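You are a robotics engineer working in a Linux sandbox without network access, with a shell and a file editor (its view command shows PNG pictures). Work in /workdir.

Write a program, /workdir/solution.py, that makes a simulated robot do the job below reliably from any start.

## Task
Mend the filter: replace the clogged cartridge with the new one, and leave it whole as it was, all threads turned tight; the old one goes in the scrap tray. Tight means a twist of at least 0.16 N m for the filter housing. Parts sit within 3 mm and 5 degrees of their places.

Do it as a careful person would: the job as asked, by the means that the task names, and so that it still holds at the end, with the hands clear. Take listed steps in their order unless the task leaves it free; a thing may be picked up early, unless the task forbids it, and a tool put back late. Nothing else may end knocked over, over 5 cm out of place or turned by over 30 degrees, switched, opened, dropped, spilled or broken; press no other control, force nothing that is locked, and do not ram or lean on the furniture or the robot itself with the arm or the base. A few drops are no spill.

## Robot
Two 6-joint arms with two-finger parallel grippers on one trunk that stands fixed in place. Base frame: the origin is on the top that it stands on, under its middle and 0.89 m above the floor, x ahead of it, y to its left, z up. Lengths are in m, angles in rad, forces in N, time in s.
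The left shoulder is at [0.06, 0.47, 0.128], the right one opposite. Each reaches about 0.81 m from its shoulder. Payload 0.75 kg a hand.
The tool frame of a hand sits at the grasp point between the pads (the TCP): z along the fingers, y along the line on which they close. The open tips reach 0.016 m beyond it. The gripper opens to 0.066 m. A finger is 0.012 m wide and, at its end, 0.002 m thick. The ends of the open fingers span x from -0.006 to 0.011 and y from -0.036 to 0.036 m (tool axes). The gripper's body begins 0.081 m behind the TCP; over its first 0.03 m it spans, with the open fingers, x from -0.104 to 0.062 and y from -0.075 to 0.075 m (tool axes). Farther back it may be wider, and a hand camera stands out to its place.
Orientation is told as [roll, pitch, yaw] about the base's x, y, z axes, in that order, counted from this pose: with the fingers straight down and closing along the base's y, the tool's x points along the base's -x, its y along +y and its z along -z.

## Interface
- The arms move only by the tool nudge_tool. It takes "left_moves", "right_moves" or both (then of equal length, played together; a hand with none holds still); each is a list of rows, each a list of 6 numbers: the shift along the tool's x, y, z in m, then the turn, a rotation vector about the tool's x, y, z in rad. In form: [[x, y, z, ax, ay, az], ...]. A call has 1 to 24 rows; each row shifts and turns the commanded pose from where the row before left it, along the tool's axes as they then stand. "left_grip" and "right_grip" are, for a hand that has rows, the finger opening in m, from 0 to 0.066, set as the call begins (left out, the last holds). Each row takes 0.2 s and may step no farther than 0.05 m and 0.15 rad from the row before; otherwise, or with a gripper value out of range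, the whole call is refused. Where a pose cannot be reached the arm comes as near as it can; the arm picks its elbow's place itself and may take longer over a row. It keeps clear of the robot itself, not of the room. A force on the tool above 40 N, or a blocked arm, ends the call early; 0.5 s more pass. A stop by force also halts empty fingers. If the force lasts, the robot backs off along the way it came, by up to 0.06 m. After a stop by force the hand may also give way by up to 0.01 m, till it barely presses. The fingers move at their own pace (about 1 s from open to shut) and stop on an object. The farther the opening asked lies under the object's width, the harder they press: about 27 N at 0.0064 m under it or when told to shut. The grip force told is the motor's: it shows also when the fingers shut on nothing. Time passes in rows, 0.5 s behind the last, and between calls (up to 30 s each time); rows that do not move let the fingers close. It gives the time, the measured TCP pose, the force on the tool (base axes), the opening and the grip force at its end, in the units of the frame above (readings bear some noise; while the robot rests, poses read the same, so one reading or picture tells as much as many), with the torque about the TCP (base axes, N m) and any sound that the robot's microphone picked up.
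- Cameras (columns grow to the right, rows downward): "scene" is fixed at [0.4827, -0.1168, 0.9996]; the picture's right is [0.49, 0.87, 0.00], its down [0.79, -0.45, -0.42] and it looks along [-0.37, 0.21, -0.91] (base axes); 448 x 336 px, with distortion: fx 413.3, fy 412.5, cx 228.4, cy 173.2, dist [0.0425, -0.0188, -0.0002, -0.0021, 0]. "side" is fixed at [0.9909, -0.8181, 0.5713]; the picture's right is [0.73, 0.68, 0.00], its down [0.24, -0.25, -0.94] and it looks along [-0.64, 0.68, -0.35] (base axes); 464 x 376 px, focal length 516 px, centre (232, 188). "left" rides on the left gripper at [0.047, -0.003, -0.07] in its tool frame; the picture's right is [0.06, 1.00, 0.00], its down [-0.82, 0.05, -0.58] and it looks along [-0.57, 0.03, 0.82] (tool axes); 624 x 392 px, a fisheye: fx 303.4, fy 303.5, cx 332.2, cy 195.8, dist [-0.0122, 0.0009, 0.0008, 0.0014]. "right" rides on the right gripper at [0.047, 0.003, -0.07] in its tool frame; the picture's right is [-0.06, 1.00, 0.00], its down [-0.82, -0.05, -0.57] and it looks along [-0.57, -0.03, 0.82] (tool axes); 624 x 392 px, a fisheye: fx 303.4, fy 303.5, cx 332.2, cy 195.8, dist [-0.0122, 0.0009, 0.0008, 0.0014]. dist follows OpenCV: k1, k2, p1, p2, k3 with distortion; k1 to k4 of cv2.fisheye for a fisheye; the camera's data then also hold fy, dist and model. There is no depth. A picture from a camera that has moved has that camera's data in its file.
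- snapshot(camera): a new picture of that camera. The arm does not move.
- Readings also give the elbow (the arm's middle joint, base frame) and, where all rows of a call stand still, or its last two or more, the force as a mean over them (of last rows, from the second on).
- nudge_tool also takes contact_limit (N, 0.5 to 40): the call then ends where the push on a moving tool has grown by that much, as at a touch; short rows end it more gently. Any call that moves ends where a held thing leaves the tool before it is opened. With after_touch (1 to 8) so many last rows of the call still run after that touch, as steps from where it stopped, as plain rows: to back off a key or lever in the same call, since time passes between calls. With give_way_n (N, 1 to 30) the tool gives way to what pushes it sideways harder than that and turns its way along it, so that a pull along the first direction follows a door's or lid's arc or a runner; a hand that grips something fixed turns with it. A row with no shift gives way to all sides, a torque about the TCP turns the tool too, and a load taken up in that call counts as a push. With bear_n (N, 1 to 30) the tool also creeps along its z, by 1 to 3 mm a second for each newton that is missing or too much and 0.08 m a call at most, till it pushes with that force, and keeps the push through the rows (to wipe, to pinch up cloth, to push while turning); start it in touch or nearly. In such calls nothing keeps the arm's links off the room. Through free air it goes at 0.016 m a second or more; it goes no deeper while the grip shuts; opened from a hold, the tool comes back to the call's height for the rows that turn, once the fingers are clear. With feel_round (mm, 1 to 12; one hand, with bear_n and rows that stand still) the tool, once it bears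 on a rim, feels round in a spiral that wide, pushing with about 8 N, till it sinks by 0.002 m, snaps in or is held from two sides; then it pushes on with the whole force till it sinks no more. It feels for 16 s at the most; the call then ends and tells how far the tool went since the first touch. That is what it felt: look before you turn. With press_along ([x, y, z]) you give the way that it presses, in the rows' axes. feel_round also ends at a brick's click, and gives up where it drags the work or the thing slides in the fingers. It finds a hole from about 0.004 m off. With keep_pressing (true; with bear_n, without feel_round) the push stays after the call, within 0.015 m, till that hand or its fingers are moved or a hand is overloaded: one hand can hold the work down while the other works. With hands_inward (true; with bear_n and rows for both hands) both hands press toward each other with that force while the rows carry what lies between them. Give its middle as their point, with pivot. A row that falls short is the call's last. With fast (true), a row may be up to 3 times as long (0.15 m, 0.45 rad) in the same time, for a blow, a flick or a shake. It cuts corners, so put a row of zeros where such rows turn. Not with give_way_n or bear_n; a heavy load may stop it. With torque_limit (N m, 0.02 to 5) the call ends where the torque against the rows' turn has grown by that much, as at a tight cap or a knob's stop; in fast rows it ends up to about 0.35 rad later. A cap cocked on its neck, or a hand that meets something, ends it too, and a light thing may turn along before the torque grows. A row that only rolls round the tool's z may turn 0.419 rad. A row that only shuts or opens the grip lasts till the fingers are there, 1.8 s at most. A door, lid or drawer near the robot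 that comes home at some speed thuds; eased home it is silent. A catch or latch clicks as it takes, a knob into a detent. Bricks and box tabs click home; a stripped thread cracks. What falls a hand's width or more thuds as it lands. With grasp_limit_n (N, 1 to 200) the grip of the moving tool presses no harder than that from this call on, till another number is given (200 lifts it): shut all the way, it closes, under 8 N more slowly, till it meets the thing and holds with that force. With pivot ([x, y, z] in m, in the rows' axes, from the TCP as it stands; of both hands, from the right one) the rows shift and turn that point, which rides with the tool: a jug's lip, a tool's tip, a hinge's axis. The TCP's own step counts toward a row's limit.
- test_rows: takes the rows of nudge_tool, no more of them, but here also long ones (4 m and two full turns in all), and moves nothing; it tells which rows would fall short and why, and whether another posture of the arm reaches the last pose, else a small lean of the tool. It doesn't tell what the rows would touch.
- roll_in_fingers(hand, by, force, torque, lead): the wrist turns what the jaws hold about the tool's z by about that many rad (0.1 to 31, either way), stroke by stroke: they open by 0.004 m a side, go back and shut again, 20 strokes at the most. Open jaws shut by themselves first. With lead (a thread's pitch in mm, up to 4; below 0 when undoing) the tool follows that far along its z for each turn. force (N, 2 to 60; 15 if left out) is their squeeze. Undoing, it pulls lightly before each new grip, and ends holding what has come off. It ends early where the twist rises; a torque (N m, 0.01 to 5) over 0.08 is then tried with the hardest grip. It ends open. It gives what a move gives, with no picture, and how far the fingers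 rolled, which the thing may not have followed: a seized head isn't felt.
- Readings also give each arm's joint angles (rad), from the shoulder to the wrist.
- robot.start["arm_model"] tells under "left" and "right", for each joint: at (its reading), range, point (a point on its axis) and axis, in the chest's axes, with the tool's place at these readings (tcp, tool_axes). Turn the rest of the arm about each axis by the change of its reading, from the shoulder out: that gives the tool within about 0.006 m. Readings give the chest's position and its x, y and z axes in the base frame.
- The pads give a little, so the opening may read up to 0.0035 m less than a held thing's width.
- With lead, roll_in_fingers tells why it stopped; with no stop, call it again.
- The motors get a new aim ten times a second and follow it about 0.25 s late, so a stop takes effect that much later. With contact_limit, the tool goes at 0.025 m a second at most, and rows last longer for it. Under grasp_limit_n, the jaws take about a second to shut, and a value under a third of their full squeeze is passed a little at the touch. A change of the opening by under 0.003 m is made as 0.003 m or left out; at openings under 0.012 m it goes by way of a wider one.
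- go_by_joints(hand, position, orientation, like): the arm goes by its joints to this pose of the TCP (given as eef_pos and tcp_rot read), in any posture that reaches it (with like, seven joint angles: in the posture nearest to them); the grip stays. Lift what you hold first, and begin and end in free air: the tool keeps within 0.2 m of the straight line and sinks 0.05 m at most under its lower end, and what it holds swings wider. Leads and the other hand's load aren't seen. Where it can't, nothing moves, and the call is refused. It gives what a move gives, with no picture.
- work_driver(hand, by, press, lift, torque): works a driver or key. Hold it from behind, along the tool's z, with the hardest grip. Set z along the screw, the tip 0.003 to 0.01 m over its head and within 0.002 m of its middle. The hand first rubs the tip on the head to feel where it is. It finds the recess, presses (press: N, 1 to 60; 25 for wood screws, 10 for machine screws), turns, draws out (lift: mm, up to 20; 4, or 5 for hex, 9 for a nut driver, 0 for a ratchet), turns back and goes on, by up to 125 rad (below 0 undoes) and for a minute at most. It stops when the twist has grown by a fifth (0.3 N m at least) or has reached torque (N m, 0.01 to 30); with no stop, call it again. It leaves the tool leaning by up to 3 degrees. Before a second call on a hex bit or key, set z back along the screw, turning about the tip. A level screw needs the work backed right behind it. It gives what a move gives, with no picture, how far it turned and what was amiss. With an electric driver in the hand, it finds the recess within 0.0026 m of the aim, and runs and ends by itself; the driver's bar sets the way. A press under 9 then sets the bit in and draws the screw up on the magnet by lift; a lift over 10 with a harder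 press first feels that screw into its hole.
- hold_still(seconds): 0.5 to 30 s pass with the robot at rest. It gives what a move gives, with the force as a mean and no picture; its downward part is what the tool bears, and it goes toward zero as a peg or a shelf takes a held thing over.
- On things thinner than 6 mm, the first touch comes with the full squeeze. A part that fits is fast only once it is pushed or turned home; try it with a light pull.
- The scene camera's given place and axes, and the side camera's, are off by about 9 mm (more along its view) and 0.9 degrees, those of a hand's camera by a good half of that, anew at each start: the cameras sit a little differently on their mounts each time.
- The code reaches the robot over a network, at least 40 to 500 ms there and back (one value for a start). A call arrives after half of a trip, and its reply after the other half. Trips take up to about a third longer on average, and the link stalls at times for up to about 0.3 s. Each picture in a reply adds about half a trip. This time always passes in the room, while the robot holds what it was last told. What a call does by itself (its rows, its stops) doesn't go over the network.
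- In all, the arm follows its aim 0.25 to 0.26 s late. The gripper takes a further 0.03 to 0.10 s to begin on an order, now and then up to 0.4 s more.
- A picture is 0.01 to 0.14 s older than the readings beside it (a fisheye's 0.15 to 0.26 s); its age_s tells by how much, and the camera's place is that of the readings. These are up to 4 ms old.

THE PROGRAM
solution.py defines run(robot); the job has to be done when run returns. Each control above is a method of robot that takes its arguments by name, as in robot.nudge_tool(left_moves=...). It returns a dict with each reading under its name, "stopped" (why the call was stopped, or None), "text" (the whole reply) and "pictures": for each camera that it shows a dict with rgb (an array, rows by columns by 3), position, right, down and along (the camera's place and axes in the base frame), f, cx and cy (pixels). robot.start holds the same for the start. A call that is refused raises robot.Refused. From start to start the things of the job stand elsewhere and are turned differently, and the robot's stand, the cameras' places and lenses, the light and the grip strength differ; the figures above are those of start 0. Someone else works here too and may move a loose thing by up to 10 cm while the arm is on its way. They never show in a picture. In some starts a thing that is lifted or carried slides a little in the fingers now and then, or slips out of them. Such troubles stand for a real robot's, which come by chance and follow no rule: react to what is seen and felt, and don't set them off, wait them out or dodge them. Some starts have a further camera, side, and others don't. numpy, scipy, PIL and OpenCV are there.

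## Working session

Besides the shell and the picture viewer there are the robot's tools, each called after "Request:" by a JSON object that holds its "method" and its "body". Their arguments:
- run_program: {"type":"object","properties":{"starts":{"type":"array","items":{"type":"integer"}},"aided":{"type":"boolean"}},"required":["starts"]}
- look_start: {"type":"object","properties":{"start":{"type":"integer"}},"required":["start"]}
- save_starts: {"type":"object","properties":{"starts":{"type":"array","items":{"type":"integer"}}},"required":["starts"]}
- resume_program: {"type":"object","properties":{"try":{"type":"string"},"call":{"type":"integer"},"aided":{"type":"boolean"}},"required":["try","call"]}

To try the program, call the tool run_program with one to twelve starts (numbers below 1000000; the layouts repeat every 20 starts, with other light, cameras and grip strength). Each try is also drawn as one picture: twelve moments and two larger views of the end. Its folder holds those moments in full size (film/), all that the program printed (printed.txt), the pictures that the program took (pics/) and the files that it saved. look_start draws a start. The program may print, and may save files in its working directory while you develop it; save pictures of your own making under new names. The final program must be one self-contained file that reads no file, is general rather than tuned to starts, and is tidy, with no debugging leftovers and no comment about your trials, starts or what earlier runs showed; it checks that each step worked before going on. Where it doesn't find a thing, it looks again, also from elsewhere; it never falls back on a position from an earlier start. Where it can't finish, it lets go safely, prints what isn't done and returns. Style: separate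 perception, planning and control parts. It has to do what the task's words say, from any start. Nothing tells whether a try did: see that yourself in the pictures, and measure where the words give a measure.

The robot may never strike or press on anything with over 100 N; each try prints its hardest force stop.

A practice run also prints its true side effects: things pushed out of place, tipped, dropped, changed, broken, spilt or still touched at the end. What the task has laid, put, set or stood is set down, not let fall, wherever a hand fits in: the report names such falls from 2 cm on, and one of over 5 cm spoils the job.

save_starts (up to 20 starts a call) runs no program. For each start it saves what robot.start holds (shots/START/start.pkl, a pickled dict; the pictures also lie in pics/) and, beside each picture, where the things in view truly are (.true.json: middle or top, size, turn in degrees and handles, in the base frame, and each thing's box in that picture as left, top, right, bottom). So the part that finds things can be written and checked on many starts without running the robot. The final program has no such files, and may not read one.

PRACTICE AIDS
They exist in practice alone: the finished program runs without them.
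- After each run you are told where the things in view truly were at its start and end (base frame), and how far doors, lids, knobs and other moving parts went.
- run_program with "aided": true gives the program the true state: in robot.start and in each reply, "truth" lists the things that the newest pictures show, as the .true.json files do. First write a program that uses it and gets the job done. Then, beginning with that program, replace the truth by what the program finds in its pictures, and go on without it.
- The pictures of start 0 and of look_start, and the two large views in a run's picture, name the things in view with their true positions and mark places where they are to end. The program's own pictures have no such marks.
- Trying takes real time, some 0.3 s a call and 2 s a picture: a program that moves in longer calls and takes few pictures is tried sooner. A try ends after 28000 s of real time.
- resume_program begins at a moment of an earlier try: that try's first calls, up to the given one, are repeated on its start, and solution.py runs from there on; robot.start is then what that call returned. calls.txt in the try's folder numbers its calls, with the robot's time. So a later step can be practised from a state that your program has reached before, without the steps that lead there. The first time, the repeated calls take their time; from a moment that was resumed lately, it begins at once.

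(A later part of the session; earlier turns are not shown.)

View /workdir/v/a.png

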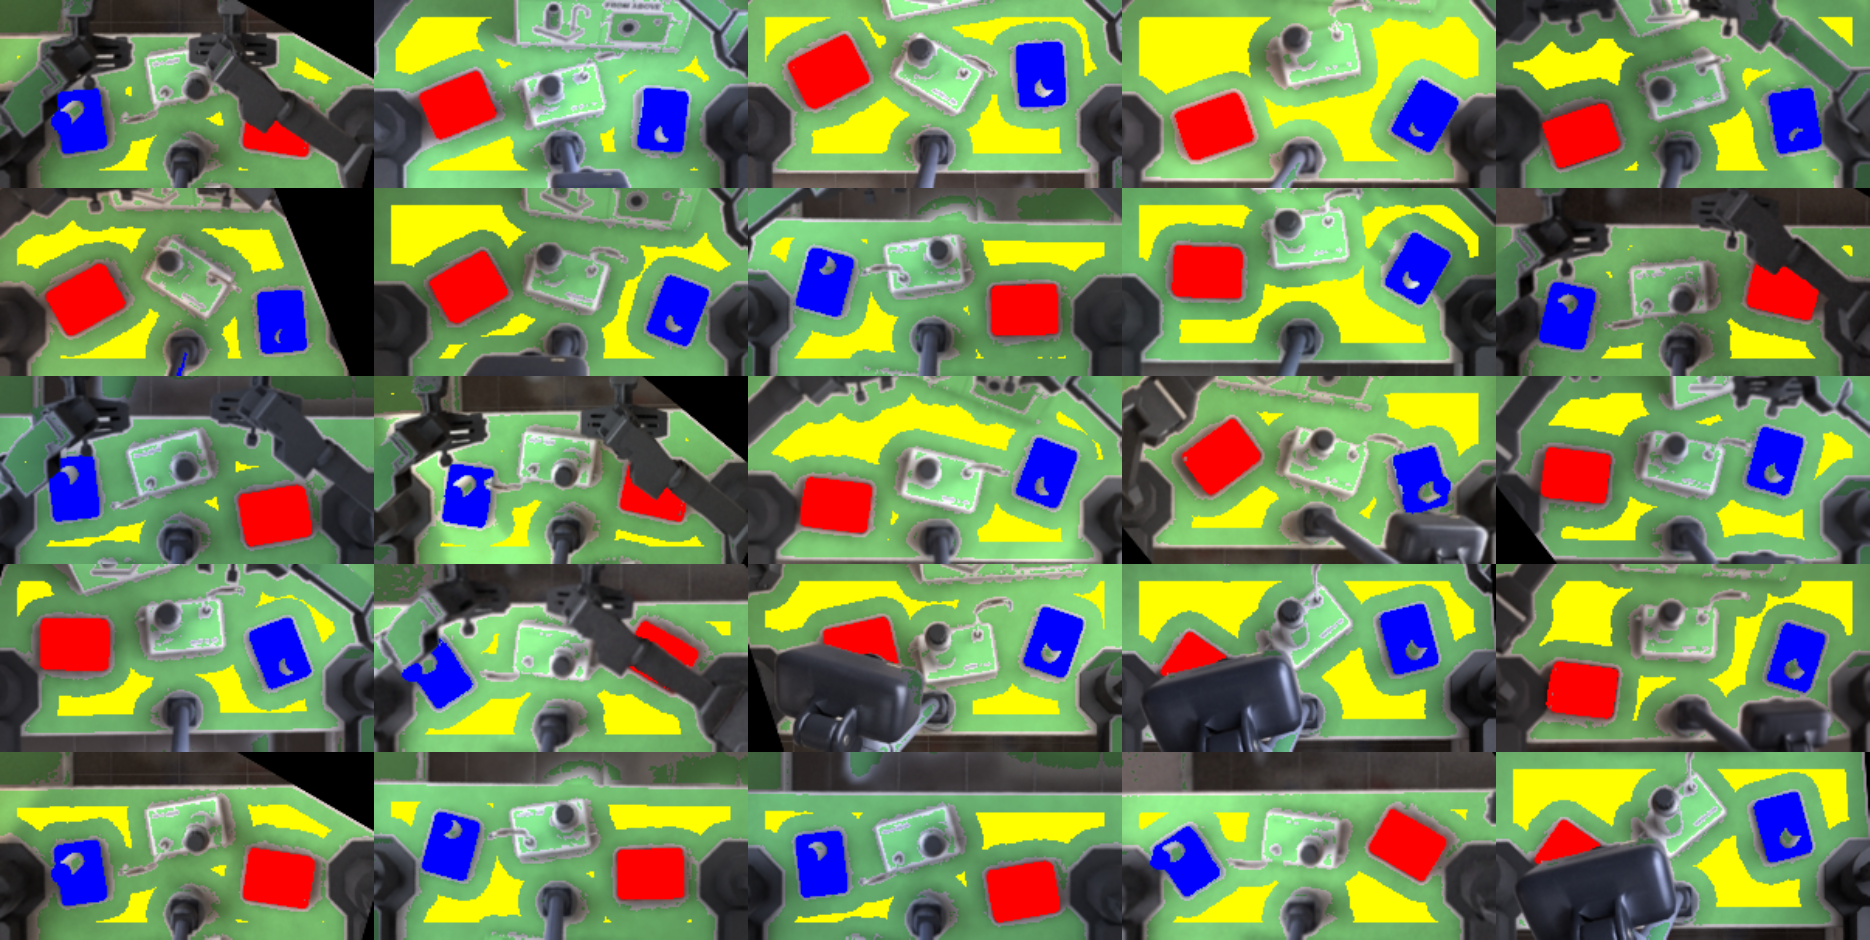

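```bash
cd /workdir && ls && ls src dev && cat src/a_head.py && cat src/b_see.py
```

```text
dev
pics
runs
shots
solution.py
src
start0
v
dev:
ana1.py
base.py
crop.py
ctl0.py
e1.py
e2.py
e3.py
e4.py
e5.py
e6.py
geo.py
lib.py
show.py
top.py

src:
a_head.py
b_see.py
"""Replace the clogged cartridge of a counter-top water filter.

The file has four parts: geometry, perception (from pictures to places), control (from places to
robot calls) and planning (the steps of the job). Lengths are in metres, angles in radians.
"""
from dataclasses import dataclass, replace

import cv2
import numpy as np
from scipy.optimize import least_squares
from scipy.spatial.transform import Rotation

# ================================================================ geometry

UP = np.array([0.0, 0.0, 1.0])
FINGERS_DOWN = np.diag([-1.0, 1.0, -1.0])


def unit(vector):
    return np.asarray(vector, float) / np.linalg.norm(vector, axis=-1, keepdims=True)


def turn(vector):
    return cv2.Rodrigues(np.array(vector, float))[0]


def turn_vector(matrix):
    return Rotation.from_matrix(matrix).as_rotvec()


def heading(yaw):
    return np.array([np.cos(yaw), np.sin(yaw), 0.0])


def at_height(point, z):
    return np.array([point[0], point[1], z])


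def level_distance(a, b):
    return np.linalg.norm(np.asarray(a)[..., :2] - np.asarray(b)[..., :2], axis=-1)


def tool_axes(yaw, lean=0.0):
    """Fingers down with the camera behind them as seen along yaw; a lean points them ahead."""
    return turn(yaw * UP) @ turn([0, -lean, 0]) @ FINGERS_DOWN


def grid(centre, reach, step):
    """A level square of points round centre, as an array of rows by columns by 3."""
    ticks = np.arange(-round(reach / step), round(reach / step) + 1) * step
    x, y = np.meshgrid(ticks, ticks, indexing="ij")
    return np.stack([x, y, 0 * x], -1) + centre


@dataclass(frozen=True)
class Pose:
    """Where a round part is: the middle of its top and its axis. From a picture also the turn of its
    flutes and the share of its edges that were found."""
    top: np.ndarray
    axis: np.ndarray
    spin: float = 0.0
    support: float = 0.0

    def below(self, depth):
        return self.top - depth * self.axis

    def out_of(self, pos, rot):
        """This pose, given in the frame (pos, rot), told in the outer frame."""
        return replace(self, top=pos + rot @ self.top, axis=rot @ self.axis)

    def into(self, pos, rot):
        return replace(self, top=(self.top - pos) @ rot, axis=self.axis @ rot)


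# ============================================================== perception

CHANNELS = {
    "dark": lambda r, g, b: -100 * np.log(r + g + b + 60),
    "blue": lambda r, g, b: b - r,
    "brown": lambda r, g, b: 0.4 * r + 0.6 * g - b,
}
BLEED = {"dark": 0.55, "blue": 0.4, "brown": 0.3}  # pixels by which blur eats into the darker side of an edge


class View:
    """A picture with the place and axes (rows: right, down, along) of its camera."""

    def __init__(self, picture, origin=None, axes=None):
        self.picture = picture
        self.rgb = cv2.GaussianBlur(np.asarray(picture["rgb"], np.float32), (0, 0), 0.7)
        self.origin = np.array(picture["position"] if origin is None else origin, float)
        self.axes = np.array([picture[k] for k in ("right", "down", "along")] if axes is None else axes, float)
        self.layers = {name: mix(*cv2.split(self.rgb)) for name, mix in CHANNELS.items()}
        self.clear = np.zeros(self.rgb.shape[:2], np.float32)
        self.clear[2:-2, 2:-2] = 1

    def project(self, points):
        x, y, z = np.moveaxis((points - self.origin) @ self.axes.T, -1, 0)
        lens, k = self.picture, self.picture.get("dist")
        if lens.get("model") == "fisheye":
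            radius = np.maximum(np.hypot(x, y), 1e-9)
            angle = np.arctan2(radius, z)
            scale = angle * np.polyval([k[3], k[2], k[1], k[0], 1], np.minimum(angle, 1.4) ** 2) / radius
            x, y = x * scale, y * scale
        else:
            x, y = x / np.maximum(z, 1e-3), y / np.maximum(z, 1e-3)
            if k is not None:
                r2 = np.minimum(x * x + y * y, 1.5)
                scale = np.polyval([k[4], k[1], k[0], 1], r2)
                x, y = (x * scale + 2 * k[2] * x * y + k[3] * (r2 + 2 * x * x),
                        y * scale + k[2] * (r2 + 2 * y * y) + 2 * k[3] * x * y)
        return np.stack([lens["f"] * x + lens["cx"], lens.get("fy", lens["f"]) * y + lens["cy"]], -1)

    @staticmethod
    def sample(image, pixels):
        flat = np.float32(pixels).reshape(-1, 2)
        values = cv2.remap(image, np.resize(flat, (len(flat) // 512 + 1, 512, 2)), None, cv2.INTER_LINEAR)
        return values.reshape(-1, *image.shape[2:])[:len(flat)].reshape(pixels.shape[:-1] + image.shape[2:])

    def shows(self, pixels):
        return self.sample(self.clear, pixels) > 0.99

    def cover(self, polygon, margin):
        """Leave out the part of the picture inside a polygon of pixels, and a margin round it."""
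        polygon = np.int32(np.round(np.clip(polygon, -5000, 5000)))
        cv2.fillPoly(self.clear, [polygon], 0)
        cv2.polylines(self.clear, [polygon], True, 0, 2 * margin - 1)

    def edges(self, channel, pixels, normals, reach):
        """Offsets along the normals to where the channel falls most steeply, and how steeply it falls."""
        ticks = np.arange(-reach - 1, reach + 1.1, 0.5)
        profile = self.sample(self.layers[channel], pixels[:, None] + ticks[:, None] * normals[:, None])
        fall = profile[:, :-2] - profile[:, 2:]
        peaks = (fall[:, 1:-1] >= fall[:, :-2]) & (fall[:, 1:-1] > fall[:, 2:])
        ticks, rows = ticks[2:-2], np.arange(len(pixels))
        best = np.argmax(peaks * fall[:, 1:-1] * np.exp(-0.7 * (ticks / reach) ** 2), axis=1)
        before, peak, after = (fall[rows, best + i] for i in range(3))
        shift = 0.25 * (after - before) / np.maximum(2 * peak - before - after, 1e-3)
        return ticks[best] + np.clip(shift, -0.25, 0.25) + BLEED[channel], peak * peaks[rows, best]


# ---- round parts

@dataclass(frozen=True)
class Contour:
    """An edge of a round part at a depth under its top: the "near" or "far" arc of a circle, or the two
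    "sides" from there down to end. The channel is higher inside than outside (sign 1) or lower (-1)."""
    kind: str
    radius: float
    depth: float
    channel: str
    sign: int = 1
    end: float = 0.0
    flutes: float = 0.0


@dataclass(frozen=True)
class Shape:
    """A round part: its outer size and its contours, of which the first two outline its top."""
    name: str
    radius: float
    length: float
    contours: tuple


FLUTES = 12
HOUSING = Shape("housing", 0.031, 0.136, (
    Contour("far", 0.0195, 0.001, "dark", flutes=0.0006),
    Contour("near", 0.0195, 0.021, "dark", flutes=0.0006)))
NEW = Shape("new cartridge", 0.021, 0.105, (
    Contour("far", 0.0207, 0.001, "blue"),
    Contour("near", 0.0205, 0.0075, "blue"),
    Contour("near", 0.0205, 0.0903, "blue", -1),
    Contour("sides", 0.0205, 0.02, "blue", -1, end=0.088)))
OLD = Shape("clogged cartridge", 0.021, 0.105, (
    Contour("far", 0.0207, 0.001, "dark"),
    Contour("near", 0.0205, 0.0075, "brown", -1),
    Contour("near", 0.0205, 0.0903, "brown"),
    Contour("sides", 0.0205, 0.02, "brown", end=0.088)))
NECK = Shape("neck", 0.0275, 0.012, (
    Contour("far", 0.0275, 0.0, "blue"),
    Contour("near", 0.0275, 0.012, "blue")))


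def trace(contour, pose, eye, count):
    """Points on a contour as seen from eye, and their outward directions. pose.top may hold many places."""
    sight = eye - pose.top
    toward = sight - (sight @ pose.axis)[..., None] * pose.axis + 1e-9
    grazing = np.arccos(np.minimum(contour.radius / np.linalg.norm(toward, axis=-1), 1))[..., None]
    share = (np.arange(count) + 0.5) / count
    depth = np.full(count, contour.depth)
    if contour.kind == "near":
        angle = grazing * (2 * share - 1) * 0.92
    elif contour.kind == "far":
        angle = np.pi + (np.pi - grazing) * (2 * share - 1) * 0.97
    else:
        angle = grazing * np.sign(share - 0.5)
        depth = contour.depth + (contour.end - contour.depth) * (2 * share % 1)
    toward = unit(toward)[..., None, :]
    outward = np.cos(angle)[..., None] * toward + np.sin(angle)[..., None] * np.cross(pose.axis, toward)
    radius = contour.radius
    if contour.flutes and pose.spin:
        bearing = np.arctan2(outward[..., 1], outward[..., 0])
        radius = radius + contour.flutes * np.cos(FLUTES * (bearing - pose.spin))[..., None]
    return pose.top[..., None, :] - depth[:, None] * pose.axis + radius * outward, outward


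def hide_part(view, shape, pose, depth=None):
    """Leave out what a part covers in the picture, down to a depth under its top."""
    rims = [trace(Contour(kind, shape.radius, d, ""), pose, view.origin, 20)[0]
            for kind in ("near", "far") for d in (0.0, depth or shape.length)]
    view.cover(cv2.convexHull(np.float32(view.project(np.concatenate(rims))))[:, 0], 2)


def contrast(view, contours, pose, slack):
    """How well the picture differs from just inside to just outside the contours, from -1 to 1."""
    total, seen = 0.0, 0.0
    for contour in contours:
        points, outward = trace(contour, pose, view.origin, 14)
        inner, outer = view.project(points - slack * outward), view.project(points + slack * outward)
        layer, shown = view.layers[contour.channel], view.shows(outer)
        step = contour.sign * (view.sample(layer, inner) - view.sample(layer, outer))
        total += (step / (np.abs(step) + 25) * shown).sum(-1)
        seen += shown.sum(-1)
    return total / np.maximum(seen, 9 * len(contours))


def fit_contours(view, shape, pose, lean_doubt, height_doubt=0.02):
    """Move a pose till the shape's contours lie on edges of the picture."""
    sideways = np.linalg.svd(pose.axis[None])[2][1:]
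    doubt = np.array([0.02, 0.02, height_doubt, lean_doubt, lean_doubt, 0.3])
    signs = np.array([contour.sign for contour in shape.contours])

    def posed(change):
        return Pose(pose.top + change[:3], unit(pose.axis + change[3:5] @ sideways), spin and spin + change[5])

    def traced(change):
        return np.stack([trace(contour, posed(change), view.origin, 48) for contour in shape.contours], 1)

    change, spin = np.zeros(6), 0.0
    for lap, reach in enumerate((4, 3, 3, 2, 2, 2)):
        points, outward = traced(change)
        pixels = view.project(points)
        along = np.array([pose.axis + 0 * out if contour.kind == "sides" else np.cross(pose.axis, out)
                          for contour, out in zip(shape.contours, outward)])
        normals = unit((view.project(points + 1e-4 * along) - pixels)[..., ::-1] * [1, -1])
        outside = ((view.project(points + 1e-4 * outward) - pixels) * normals).sum(-1)
        normals *= (np.sign(outside) * signs[:, None])[..., None]
        offsets, strength = np.hstack([view.edges(contour.channel, at, across, reach)
                                       for contour, at, across in zip(shape.contours, pixels, normals)])
        spacing = np.minimum(np.linalg.norm(pixels[:, 1] - pixels[:, 0], axis=-1) / 2, 1)
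        shown = (spacing[:, None] * view.shows(pixels)).ravel()
        trust = np.clip((strength - 2) / 8, 0, 1) * shown
        slopes = np.array([((view.project(traced(change + 1e-5 * e)[0]) - pixels) * normals).sum(-1).ravel() / 1e-5
                           for e in np.eye(6)])
        misses = offsets
        for _ in range(5):
            weighted = slopes * trust / (1 + (misses / (0.3 * reach)) ** 2) ** 2
            step = np.linalg.solve(weighted @ slopes.T + np.diag(doubt ** -2), weighted @ offsets - change / doubt ** 2)
            misses = offsets - step @ slopes
        change += step
        if lap == 1 and shape.contours[0].flutes:
            bearing = np.arctan2(outward[..., 1], outward[..., 0]).ravel()
            spin = np.angle(np.sum(trust * misses * np.exp(1j * FLUTES * bearing))) / FLUTES + 2 * np.pi
    agrees = (np.abs(misses) < 0.8) & (strength > 3)
    return replace(posed(change), support=(shown * agrees).sum() / max(shown.sum(), 16))


def best_places(scores, places, count, apart):
    """The places with the highest scores, no two of them closer than apart."""
    scores, places, chosen = scores.ravel().copy(), places.reshape(-1, 3), []
    for _ in range(count):
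        chosen.append(places[np.argmax(scores)])
        scores[np.linalg.norm(places - chosen[-1], axis=-1) < apart] = -np.inf
    return chosen


def likely_tops(view, shape, guess, reach, count):
    places = grid(guess.top, reach, 0.002 if reach < 0.05 else 0.003)
    return best_places(contrast(view, shape.contours[:2], Pose(places, guess.axis), 0.003), places, count, 0.01)


def search(view, shape, guess, reach, lean_doubt, height_doubt=0.02):
    """The pose of the shape that fits the picture best, with its top within about reach of the guess."""
    poses = []
    for place in likely_tops(view, shape, guess, reach, 4):
        depths = 1 + np.linspace(-1, 1, 13) * min(0.15, height_doubt / np.linalg.norm(place - view.origin))
        near = view.origin + (grid(place, 0.004, 0.001) - view.origin) * depths[:, None, None, None]
        for top in best_places(contrast(view, shape.contours[:2], Pose(near, guess.axis), 0.0012), near, 2, 0.01):
            axis = guess.axis
            if shape.contours[2:]:
                axis = max(unit(grid(axis, 1.5 * lean_doubt, 0.025).reshape(-1, 3)),
                           key=lambda lean: contrast(view, shape.contours[2:], Pose(top, lean), 0.002))
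            poses.append(fit_contours(view, shape, Pose(top, axis), lean_doubt, height_doubt))
        if max(pose.support for pose in poses) > 0.75:
            break
    return max(poses, key=lambda pose: pose.support)


# ---- the hand's own fingers

FINGER_OUTLINE = np.array([[0.012, 0.007, 0.0012], [0.0092, 0, 0.016], [-0.0012, 0, 0.016], [-0.0042, 0, -0.0036]])


def finger_outlines(gap):
    """Both fingertips as the hand's camera sees them, in tool axes: back, end and inner edge."""
    return np.array([(FINGER_OUTLINE + [0, gap / 2, 0]) * [1, side, 1] for side in (-1, 1)])


def hide_fingers(view, outlines):
    for back, corner, heel, inner in view.project(outlines):
        beyond = corner + unit(back - corner) * 600
        view.cover([beyond, corner, heel, heel + unit(inner - heel) * 600, beyond + [0, 600]], 3)


def seat_camera(view, gap):
    """Where the fingertips show that a hand's camera really sits: its place and axes, like the view's in
    tool axes, and how well the worst edges agree with them."""
    corners = finger_outlines(gap)
    points = corners[:, :-1, None] + np.linspace(0.15, 0.85, 10)[:, None] * np.diff(corners, axis=1)[:, :, None]
    normals = unit(np.diff(view.project(corners), axis=1)[..., ::-1] * [1, -1]) * np.array([1, -1])[:, None, None]
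    points, normals = points.reshape(-1, 3), np.repeat(normals.reshape(-1, 2), 10, axis=0)
    shifts = grid(np.zeros(3), 0.014, 0.001) + np.arange(-0.016, 0.017, 0.002)[:, None, None, None] * UP
    pixels, layer = view.project(points[::3] - shifts.reshape(-1, 1, 3)), view.layers["dark"]
    step = view.sample(layer, pixels - 3 * normals[::3]) - view.sample(layer, pixels + 3 * normals[::3])
    seat = np.r_[shifts.reshape(-1, 3)[np.argmax((step / (np.abs(step) + 25)).sum(-1))], 0, 0, 0]

    def seen_from(change):
        return view.project((points - view.origin - change[:3]) @ turn(change[3:]) + view.origin)

    def misses(change):
        return np.r_[((seen_from(change) - found) * normals).sum(-1) * (strength > 8), change[3:] * [200, 200, 40]]

    for reach in (5, 3, 2):
        pixels = seen_from(seat)
        offsets, strength = view.edges("dark", pixels, normals, reach)
        found = pixels + offsets[:, None] * normals
        seat = least_squares(misses, seat, loss="soft_l1", f_scale=0.7, x_scale=0.001).x
    agrees = (np.abs(misses(seat)[:-3]) < 1.2) & (strength > 8)
    return view.origin + seat[:3], view.axes @ turn(seat[3:]).T, np.sort(agrees.reshape(6, -1).mean(-1))[:2].mean()


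# ---- the counter, seen from above

CELL = 0.004
COUNTER = grid([0.16, 0.0, 0.0], 0.48, CELL)[60:-60]
SCRAP_TRAY = ("red", (0.17, 0.13), 0.02)  # colour, size and mean height
SPARES_TRAY = ("blue", (0.16, 0.12), 0.006)


def from_above(view, height):
    """Masks over COUNTER, at a height, of what a picture shows there."""
    pixels = view.project(COUNTER + height * UP)
    rgb, shown = view.sample(view.rgb, pixels) + 5, view.shows(pixels)
    light = shown & (rgb.min(-1) > 0.65 * rgb.max(-1)) & (rgb.max(-1) > 90)
    rgb /= np.median(rgb[light], axis=0) if light.any() else 255
    r, g, b = cv2.split(rgb)
    level = cv2.GaussianBlur(np.log(g), (0, 0), 0.6)
    rough = np.abs(level - cv2.medianBlur(level, 5)) + np.hypot(*np.gradient(level))
    return {"shown": shown,
            "red": shown & (r > 1.8 * g) & (r > 0.25),
            "blue": shown & (b > 1.5 * r) & (b - r > 0.2),
            "bare": shown & (rgb.min(-1) > 0.72 * rgb.max(-1)) & (g > 0.55) & (rough < 0.06)}


def find_tray(views, colour, size, height):
    """The middle of a tray's floor, or None where the pictures don't show enough of it."""
    votes = np.zeros(COUNTER.shape[:2], np.float32)
    for view in views:
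        masks = from_above(view, height)
        votes += masks[colour] * 1.0 - masks["bare"]
    votes, patch, fits = np.clip(votes, -1, 1), grid(np.zeros(3), 0.13, CELL), []
    for yaw in np.arange(0, np.pi, 0.1):
        beyond = (np.abs(patch @ turn(yaw * UP))[..., :2] - np.array(size) / 2).max(-1)
        inside = np.float32(beyond < 0)
        scores = cv2.filter2D(votes, -1, inside / inside.sum(), borderType=cv2.BORDER_CONSTANT)
        fits.append((scores.max(), COUNTER.reshape(-1, 3)[np.argmax(scores)]))
    score, middle = max(fits, key=lambda fit: fit[0])
    return middle if score > 0.4 else None


def room_on_counter(views):
    """For each place of COUNTER, how far the pictures show bare counter all round it."""
    bare = np.any([from_above(view, 0.0)["bare"] for view in views], axis=0)
    return cv2.distanceTransform(np.pad(np.uint8(bare), 1), cv2.DIST_L2, 5)[1:-1, 1:-1] * CELL
```

```bash
cd /workdir && cat dev/lib.py && cat dev/ctl0.py && cat dev/base.py && cat solution.py
```

```text
import sys, glob, pickle, time; sys.path.insert(0,'/workdir/dev')
import numpy as np
np.set_printoptions(precision=4, suppress=True, linewidth=200)
for _f in sorted(glob.glob('/workdir/src/[a-z]_*.py')): exec(compile(open(_f).read(),_f,'exec'))
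from geo import mosaic, dots, draw, big
def L(r): return pickle.load(open(sorted(glob.glob('/workdir/runs/%s'%r))[-1]+'/log.pkl','rb'))
def toolpose(e):
    s=e['cam']; return np.array(e['read'][s+'_eef_pos']), Rotation.from_euler('xyz',e['read'][s+'_tcp_rot']).as_matrix()@FINGERS_DOWN
def overlay(view,shape,pose,k=2,size=110,dbg=None,label=""):
    im=big(view.picture,k)
    for c in shape.contours:
        p=view.project(trace(c,pose,view.origin,48)[0])
        if c.kind=='sides': draw(im,p[:24],k,(0,255,0)); draw(im,p[24:],k,(0,255,0))
        else: draw(im,p,k,(0,255,0))
    if dbg is not None: dots(im,dbg[0][~dbg[1]&dbg[2]],k,(255,0,0),1)
    c=view.project(pose.below(min(shape.length,0.06)/2)); x=int(np.clip(c[0]-size,0,view.rgb.shape[1]-2*size)*k); y=int(np.clip(c[1]-size,0,view.rgb.shape[0]-2*size)*k)
    im=im[y:y+int(2*size*k),x:x+int(2*size*k)].copy(); cv2.putText(im,'%s %.2f'%(label,pose.support),(3,14),0,.5,(255,255,0),1)
    return im
def rays(view,uv):
    p=view.picture; k=p['dist']; x=(uv[...,0]-p['cx'])/p['f']; y=(uv[...,1]-p['cy'])/p['fy']; td=np.hypot(x,y); t=td.copy()
    for _ in range(6): t=td/np.polyval([k[3],k[2],k[1],k[0],1],t*t)
    s=np.sin(t)/np.maximum(td,1e-9)
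    return np.stack([x*s,y*s,np.cos(t)],-1)@view.axes
def toolview(pic,p,R):
    v=View(pic); return View(pic,R.T@(v.origin-p),v.axes@R)
import numpy as np, cv2, pickle, time
from scipy.spatial.transform import Rotation
np.set_printoptions(precision=4, suppress=True, linewidth=200)
UP = np.array([0.0, 0.0, 1.0])
FINGERS_DOWN = np.diag([-1.0, 1.0, -1.0])
JOINTS = [0, 1, 3, 4, 5, 6]
STILL = [0.0] * 6
def unit(v): return np.asarray(v, float) / np.linalg.norm(v)
def turn(v): return Rotation.from_rotvec(v).as_matrix()
def turn_vector(m): return Rotation.from_matrix(m).as_rotvec()
def tool_axes(yaw, lean=0.0): return turn(yaw * UP) @ turn([0, -lean, 0]) @ FINGERS_DOWN

class Arm:
    def __init__(self, robot, side):
        self.robot, self.side = robot, side
        self.model = robot.start["arm_model"][side]
        self.chest = np.array(robot.start["chest position"])
        self.read(robot.start)
        self.aim = self.pos, self.rot
        self.lag = np.c_[np.zeros(6), [0.006, 0.009, 0.009, 0.001, 0.002, 0.002]]
        self.lag_doubt = np.array([np.diag([0.004, 0.5 * d]) ** 2 for d in self.lag[:, 1]])
    def read(self, reply):
        key = self.side + "_"
        self.pos = np.array(reply[key + "eef_pos"])
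        self.rot = Rotation.from_euler("xyz", reply[key + "tcp_rot"]).as_matrix() @ FINGERS_DOWN
        self.joints = np.array(reply[key + "joint angles"])[JOINTS]
        self.gap = reply[key + "finger_gap"]
    def chain(self, joints):
        rot, shift, axes, points = np.eye(3), np.zeros(3), [], []
        for i, angle in zip(JOINTS, joints):
            axis, point = rot @ unit(self.model["axis"][i]), rot @ self.model["point"][i] + shift
            step = turn(axis * (angle - self.model["at"][i]))
            rot, shift = step @ rot, step @ (shift - point) + point
            axes.append(axis); points.append(point)
        tcp = rot @ self.model["tcp"] + shift
        jacobian = np.vstack([np.cross(axes, tcp - np.array(points)).T, np.transpose(axes)])
        return tcp + self.chest, rot @ np.transpose(self.model["tool_axes"]), jacobian
    def jacobian_at(self, pos, rot):
        joints = self.joints.copy()
        for _ in range(30):
            p, r, jacobian = self.chain(joints)
            step = np.linalg.solve(jacobian.T @ jacobian + 1e-5*np.eye(6), jacobian.T @ np.r_[pos - p, turn_vector(rot @ r.T)])
            joints += step / max(1, np.abs(step).max() / 0.3)
            if np.abs(step).max() < 0.002: break
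        return jacobian
    def rows_to(self, pos, rot, pace):
        jacobian = self.jacobian_at(pos, rot)
        way = np.r_[pos - self.pos, turn_vector(rot @ self.rot.T)]
        self.travel = np.linalg.lstsq(jacobian, way, rcond=1e-3)[0]
        self.joints_before = self.joints
        lead = jacobian @ (self.lag[:, 0] + self.lag[:, 1] * np.clip(self.travel / 0.002, -1, 1))
        count = int(max(1, np.ceil(np.linalg.norm(way[:3]) / pace), np.ceil(np.linalg.norm(way[3:]) / 0.11)))
        rows = []
        for share in np.arange(1, count + 1) / count:
            p = self.pos + way[:3] * share + lead[:3]
            r = turn(lead[3:]) @ turn(way[3:] * share) @ self.rot
            rows.append([*map(float, self.aim[1].T @ (p - self.aim[0])), *map(float, turn_vector(self.aim[1].T @ r))])
            self.aim = p, r
        return rows
    def learn(self):
        jacobian = self.chain(self.joints)[2]
        seen = np.linalg.lstsq(jacobian, np.r_[self.aim[0] - self.pos, turn_vector(self.aim[1] @ self.rot.T)], rcond=1e-3)[0]
        moved = self.joints - self.joints_before
        drift = 0.0005 + 0.006 * min(1.0, np.abs(moved).max())
        for j in range(6):
            self.lag_doubt[j, 0, 0] += drift ** 2
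            if moved[j] * np.sign(self.travel[j]) < 0.002 and abs(self.travel[j]) < 0.002 or abs(seen[j]) > 0.05: continue
            row = np.array([1.0, np.sign(self.travel[j])])
            gain = self.lag_doubt[j] @ row / (row @ self.lag_doubt[j] @ row + 0.002 ** 2)
            self.lag[j] += gain * (seen[j] - row @ self.lag[j])
            self.lag_doubt[j] -= np.outer(gain, row @ self.lag_doubt[j])

class Rec:
    def __init__(s, robot):
        s.robot = robot; s.arms = {h: Arm(robot, h) for h in ('left', 'right')}; s.log = []; s.truth = {}; s.upd(robot.start)
    def upd(s, rep):
        if 'left_eef_pos' in rep:
            s.last = rep
            for a in s.arms.values(): a.read(rep)
        for t in rep.get('truth', []) or []: s.truth[t['name']] = t
        return rep
    def move(s, goals, pace=0.035, grip=None, rest=1, **kw):
        rows = {h: s.arms[h].rows_to(np.array(p, float), r, pace) for h, (p, r) in goals.items()}
        n = max(map(len, rows.values())) + rest
        for i in range(0, n, 24):
            a = {h+'_moves': (r+[STILL]*n)[:n][i:i+24] for h, r in rows.items()}
            if grip is not None: a.update({h+'_grip': grip for h in rows})
            rep = s.upd(s.robot.nudge_tool(**a, **kw))
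            if rep['stopped']: print('STOP', rep['stopped'])
        for h, (p, r) in goals.items():
            a = s.arms[h]; a.learn()
            print(h, rep['t'], np.array(p), 'err', np.round((a.pos-p)*1000, 1), np.round(turn_vector(a.rot@r.T)*1000), 'lag', np.round(a.lag.T*1000).astype(int).tolist())
        return rep
    def snap(s, cam, tag=''):
        rep = s.upd(s.robot.snapshot(camera=cam))
        s.log.append(dict(tag=tag, cam=cam, pic=rep['pictures'][cam], read={k: v for k, v in s.last.items() if k != 'pictures'}, truth=dict(s.truth), keys=list(rep)))
        return rep['pictures'][cam]
    def save(s): pickle.dump(s.log, open('log.pkl', 'wb'))
import numpy as np, cv2, pickle, time
from scipy.spatial.transform import Rotation as Rot
np.set_printoptions(precision=4, suppress=True, linewidth=200)
R0 = np.diag([-1., 1., -1.])
def rpy2R(r): return Rot.from_euler('xyz', r).as_matrix() @ R0
def R2rpy(R): return Rot.from_matrix(R @ R0).as_euler('xyz')
class Dev:
    def __init__(s, robot):
        s.r = robot; s.last = robot.start; s.log = []
        s.cmd = {h: s.pose(h) for h in ('left', 'right')}
        s.truth = {}
        s.upd(robot.start)
    def upd(s, rep):
        if 'left_eef_pos' in rep: s.last = rep
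        for t in rep.get('truth', []) or []: s.truth[t['name']] = t
        return rep
    def pose(s, h): return np.array(s.last[h+'_eef_pos']), rpy2R(s.last[h+'_tcp_rot'])
    def show(s, h, tag=''):
        l = s.last; p, R = s.pose(h)
        print(tag, h, 't', l['t'], 'pos', p, 'rot', np.array(l[h+'_tcp_rot']), 'err', (p-s.cmd[h][0])*1000, 'F', l[h+'_ft_force'], 'T', l[h+'_ft_torque'], 'gap', l[h+'_finger_gap'], l[h+'_grasp_force'], 'stop', l['stopped'])
    def rows(s, h, p, R, step=0.04, astep=0.14):
        p0, Ra = s.cmd[h]
        rv = Rot.from_matrix(Ra.T @ R).as_rotvec()
        n = int(max(1, np.ceil(np.linalg.norm(p-p0)/step), np.ceil(np.linalg.norm(rv)/astep)))
        rows = []
        for i in range(n):
            Ri = Ra @ Rot.from_rotvec(rv*i/n).as_matrix()
            rows.append([*map(float, Ri.T @ (p-p0)/n), *map(float, rv/n)])
        return rows
    def move(s, h, p, R=None, step=0.04, astep=0.14, grip=None, rest=0, **kw):
        p = np.array(p, float)
        if R is None: R = s.cmd[h][1]
        rows = s.rows(h, p, R, step, astep) + [[0.]*6]*rest
        if grip is not None: kw[h+'_grip'] = grip
        for i in range(0, len(rows), 24):
            rep = s.upd(s.r.nudge_tool(**{h+'_moves': rows[i:i+24]}, **kw))
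            if rep['stopped']: break
        s.cmd[h] = (p, R)
        s.show(h, 'move')
        if rep['stopped']:
            s.cmd[h] = s.pose(h)
        return rep
    def snap(s, cam, tag=''):
        rep = s.upd(s.r.snapshot(camera=cam))
        s.log.append(dict(tag=tag, cam=cam, pic=rep['pictures'][cam], read={k: v for k, v in s.last.items() if k != 'pictures'}, truth=dict(s.truth)))
        return rep['pictures'][cam]
    def save(s, name='log.pkl'):
        pickle.dump(s.log, open(name, 'wb'))
    def goto(s, h, p, R=None, it=3, tol=0.0008, **kw):
        p = np.array(p, float)
        if R is None: R = s.cmd[h][1]
        s.move(h, p, R, **kw)
        for i in range(it):
            q, Q = s.pose(h)
            if np.linalg.norm(q-p) < tol: break
            s.move(h, s.cmd[h][0]+p-q, R @ Q.T @ s.cmd[h][1])
def look(at, frm, up=(0, 0, 1)):
    """tool pose whose camera sits at frm and looks at 'at' (a bit above the picture's middle)"""
    a = np.array(at, float)-frm; a /= np.linalg.norm(a)
    y = np.cross(a, up); y /= np.linalg.norm(y)
    x = np.cross(y, a)
    R = np.c_[x, y, a]
    return R
def tilted(yaw, lean):
    return Rot.from_euler('z', yaw).as_matrix() @ Rot.from_euler('y', -lean).as_matrix() @ R0
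def tr(d, names=('filter housing', 'water filter base', 'clogged cartridge', 'new cartridge')):
    print('   TRUTH', [(n[:7], d.truth[n]['centre'], d.truth[n]['yaw'], d.truth[n]['tilt']) for n in names if n in d.truth])
def extra(rep):
    print('   ', [l for l in rep['text'].split('\n') if not l.startswith(('left_', 'right_', 'chest', 't:', 'truth'))])
import numpy as np, cv2, pickle, time
from scipy.spatial.transform import Rotation as Rot
np.set_printoptions(precision=4, suppress=True, linewidth=200)
R0 = np.diag([-1., 1., -1.])
def rpy2R(r): return Rot.from_euler('xyz', r).as_matrix() @ R0
def R2rpy(R): return Rot.from_matrix(R @ R0).as_euler('xyz')
class Dev:
    def __init__(s, robot):
        s.r = robot; s.last = robot.start; s.log = []
        s.cmd = {h: s.pose(h) for h in ('left', 'right')}
        s.truth = {}
        s.upd(robot.start)
    def upd(s, rep):
        if 'left_eef_pos' in rep: s.last = rep
        for t in rep.get('truth', []) or []: s.truth[t['name']] = t
        return rep
    def pose(s, h): return np.array(s.last[h+'_eef_pos']), rpy2R(s.last[h+'_tcp_rot'])
    def show(s, h, tag=''):
        l = s.last; p, R = s.pose(h)
        print(tag, h, 't', l['t'], 'pos', p, 'rot', np.array(l[h+'_tcp_rot']), 'err', (p-s.cmd[h][0])*1000, 'F', l[h+'_ft_force'], 'T', l[h+'_ft_torque'], 'gap', l[h+'_finger_gap'], l[h+'_grasp_force'], 'stop', l['stopped'])
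    def rows(s, h, p, R, step=0.04, astep=0.14):
        p0, Ra = s.cmd[h]
        rv = Rot.from_matrix(Ra.T @ R).as_rotvec()
        n = int(max(1, np.ceil(np.linalg.norm(p-p0)/step), np.ceil(np.linalg.norm(rv)/astep)))
        rows = []
        for i in range(n):
            Ri = Ra @ Rot.from_rotvec(rv*i/n).as_matrix()
            rows.append([*map(float, Ri.T @ (p-p0)/n), *map(float, rv/n)])
        return rows
    def move(s, h, p, R=None, step=0.04, astep=0.14, grip=None, rest=0, **kw):
        p = np.array(p, float)
        if R is None: R = s.cmd[h][1]
        rows = s.rows(h, p, R, step, astep) + [[0.]*6]*rest
        if grip is not None: kw[h+'_grip'] = grip
        for i in range(0, len(rows), 24):
            rep = s.upd(s.r.nudge_tool(**{h+'_moves': rows[i:i+24]}, **kw))
            if rep['stopped']: break
        s.cmd[h] = (p, R)
        s.show(h, 'move')
        if rep['stopped']:
            s.cmd[h] = s.pose(h)
        return rep
    def snap(s, cam, tag=''):
        rep = s.upd(s.r.snapshot(camera=cam))
        s.log.append(dict(tag=tag, cam=cam, pic=rep['pictures'][cam], read={k: v for k, v in s.last.items() if k != 'pictures'}, truth=dict(s.truth)))
        return rep['pictures'][cam]
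    def save(s, name='log.pkl'):
        pickle.dump(s.log, open(name, 'wb'))
    def goto(s, h, p, R=None, it=3, tol=0.0008, **kw):
        p = np.array(p, float)
        if R is None: R = s.cmd[h][1]
        s.move(h, p, R, **kw)
        for i in range(it):
            q, Q = s.pose(h)
            if np.linalg.norm(q-p) < tol: break
            s.move(h, s.cmd[h][0]+p-q, R @ Q.T @ s.cmd[h][1])
def look(at, frm, up=(0, 0, 1)):
    """tool pose whose camera sits at frm and looks at 'at' (a bit above the picture's middle)"""
    a = np.array(at, float)-frm; a /= np.linalg.norm(a)
    y = np.cross(a, up); y /= np.linalg.norm(y)
    x = np.cross(y, a)
    R = np.c_[x, y, a]
    return R
def tilted(yaw, lean):
    return Rot.from_euler('z', yaw).as_matrix() @ Rot.from_euler('y', -lean).as_matrix() @ R0
def tr(d, names=('filter housing', 'water filter base', 'clogged cartridge', 'new cartridge')):
    print('   TRUTH', [(n[:7], d.truth[n]['centre'], d.truth[n]['yaw'], d.truth[n]['tilt']) for n in names if n in d.truth])
def extra(rep):
    print('   ', [l for l in rep['text'].split('\n') if not l.startswith(('left_', 'right_', 'chest', 't:', 'truth'))])
def run(robot):
    d = Dev(robot); log = []
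    def both(pl, pr, rest=0, step=0.04):
        R = tilted(0, 0)
        rl, rr = d.rows('left', np.array(pl), R, step), d.rows('right', np.array(pr), R, step)
        n = max(len(rl), len(rr)) + rest; Z = [[0.]*6]*n
        rep = d.upd(robot.nudge_tool(left_moves=(rl+Z)[:n], right_moves=(rr+Z)[:n]))
        d.cmd['left'] = (np.array(pl), R); d.cmd['right'] = (np.array(pr), R)
        log.append(dict(cmd=dict(d.cmd), rep={k: v for k, v in rep.items() if k != 'pictures'}))
        if len(log) < 3: extra(rep)
    both(d.pose('left')[0]*[1,1,0]+[0,0,.33], d.pose('right')[0]*[1,1,0]+[0,0,.33])
    P = {'left': np.array([0.2, 0.05, 0.33]), 'right': np.array([0.15, -0.28, 0.30])}
    both(P['left'], P['right'])
    def by(x, y, z, rest=0):
        for h in P: P[h] = P[h] + np.array([x, y, z])/1000
        both(P['left'], P['right'], rest)
    for i in range(3): by(0, 0, 0)
    by(0, 0, -40); by(0, 0, 0); by(0, 0, -20, 1); by(0, 0, 0)
    for v in [(0,0,-2)]*3 + [(0,0,2)]*8 + [(0,0,-2)]*8 + [(2,0,0)]*7 + [(-2,0,0)]*7 + [(0,2,0)]*6 + [(0,-2,0)]*6 + [(0,0,10),(0,0,0),(0,0,10),(0,0,-10),(0,0,0),(0,0,-10),(10,0,0),(0,0,0),(-10,0,0),(0,0,0),(0,0,0),(0,0,0)]: by(*v)
    pickle.dump(log, open('sysid.pkl', 'wb'))
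```

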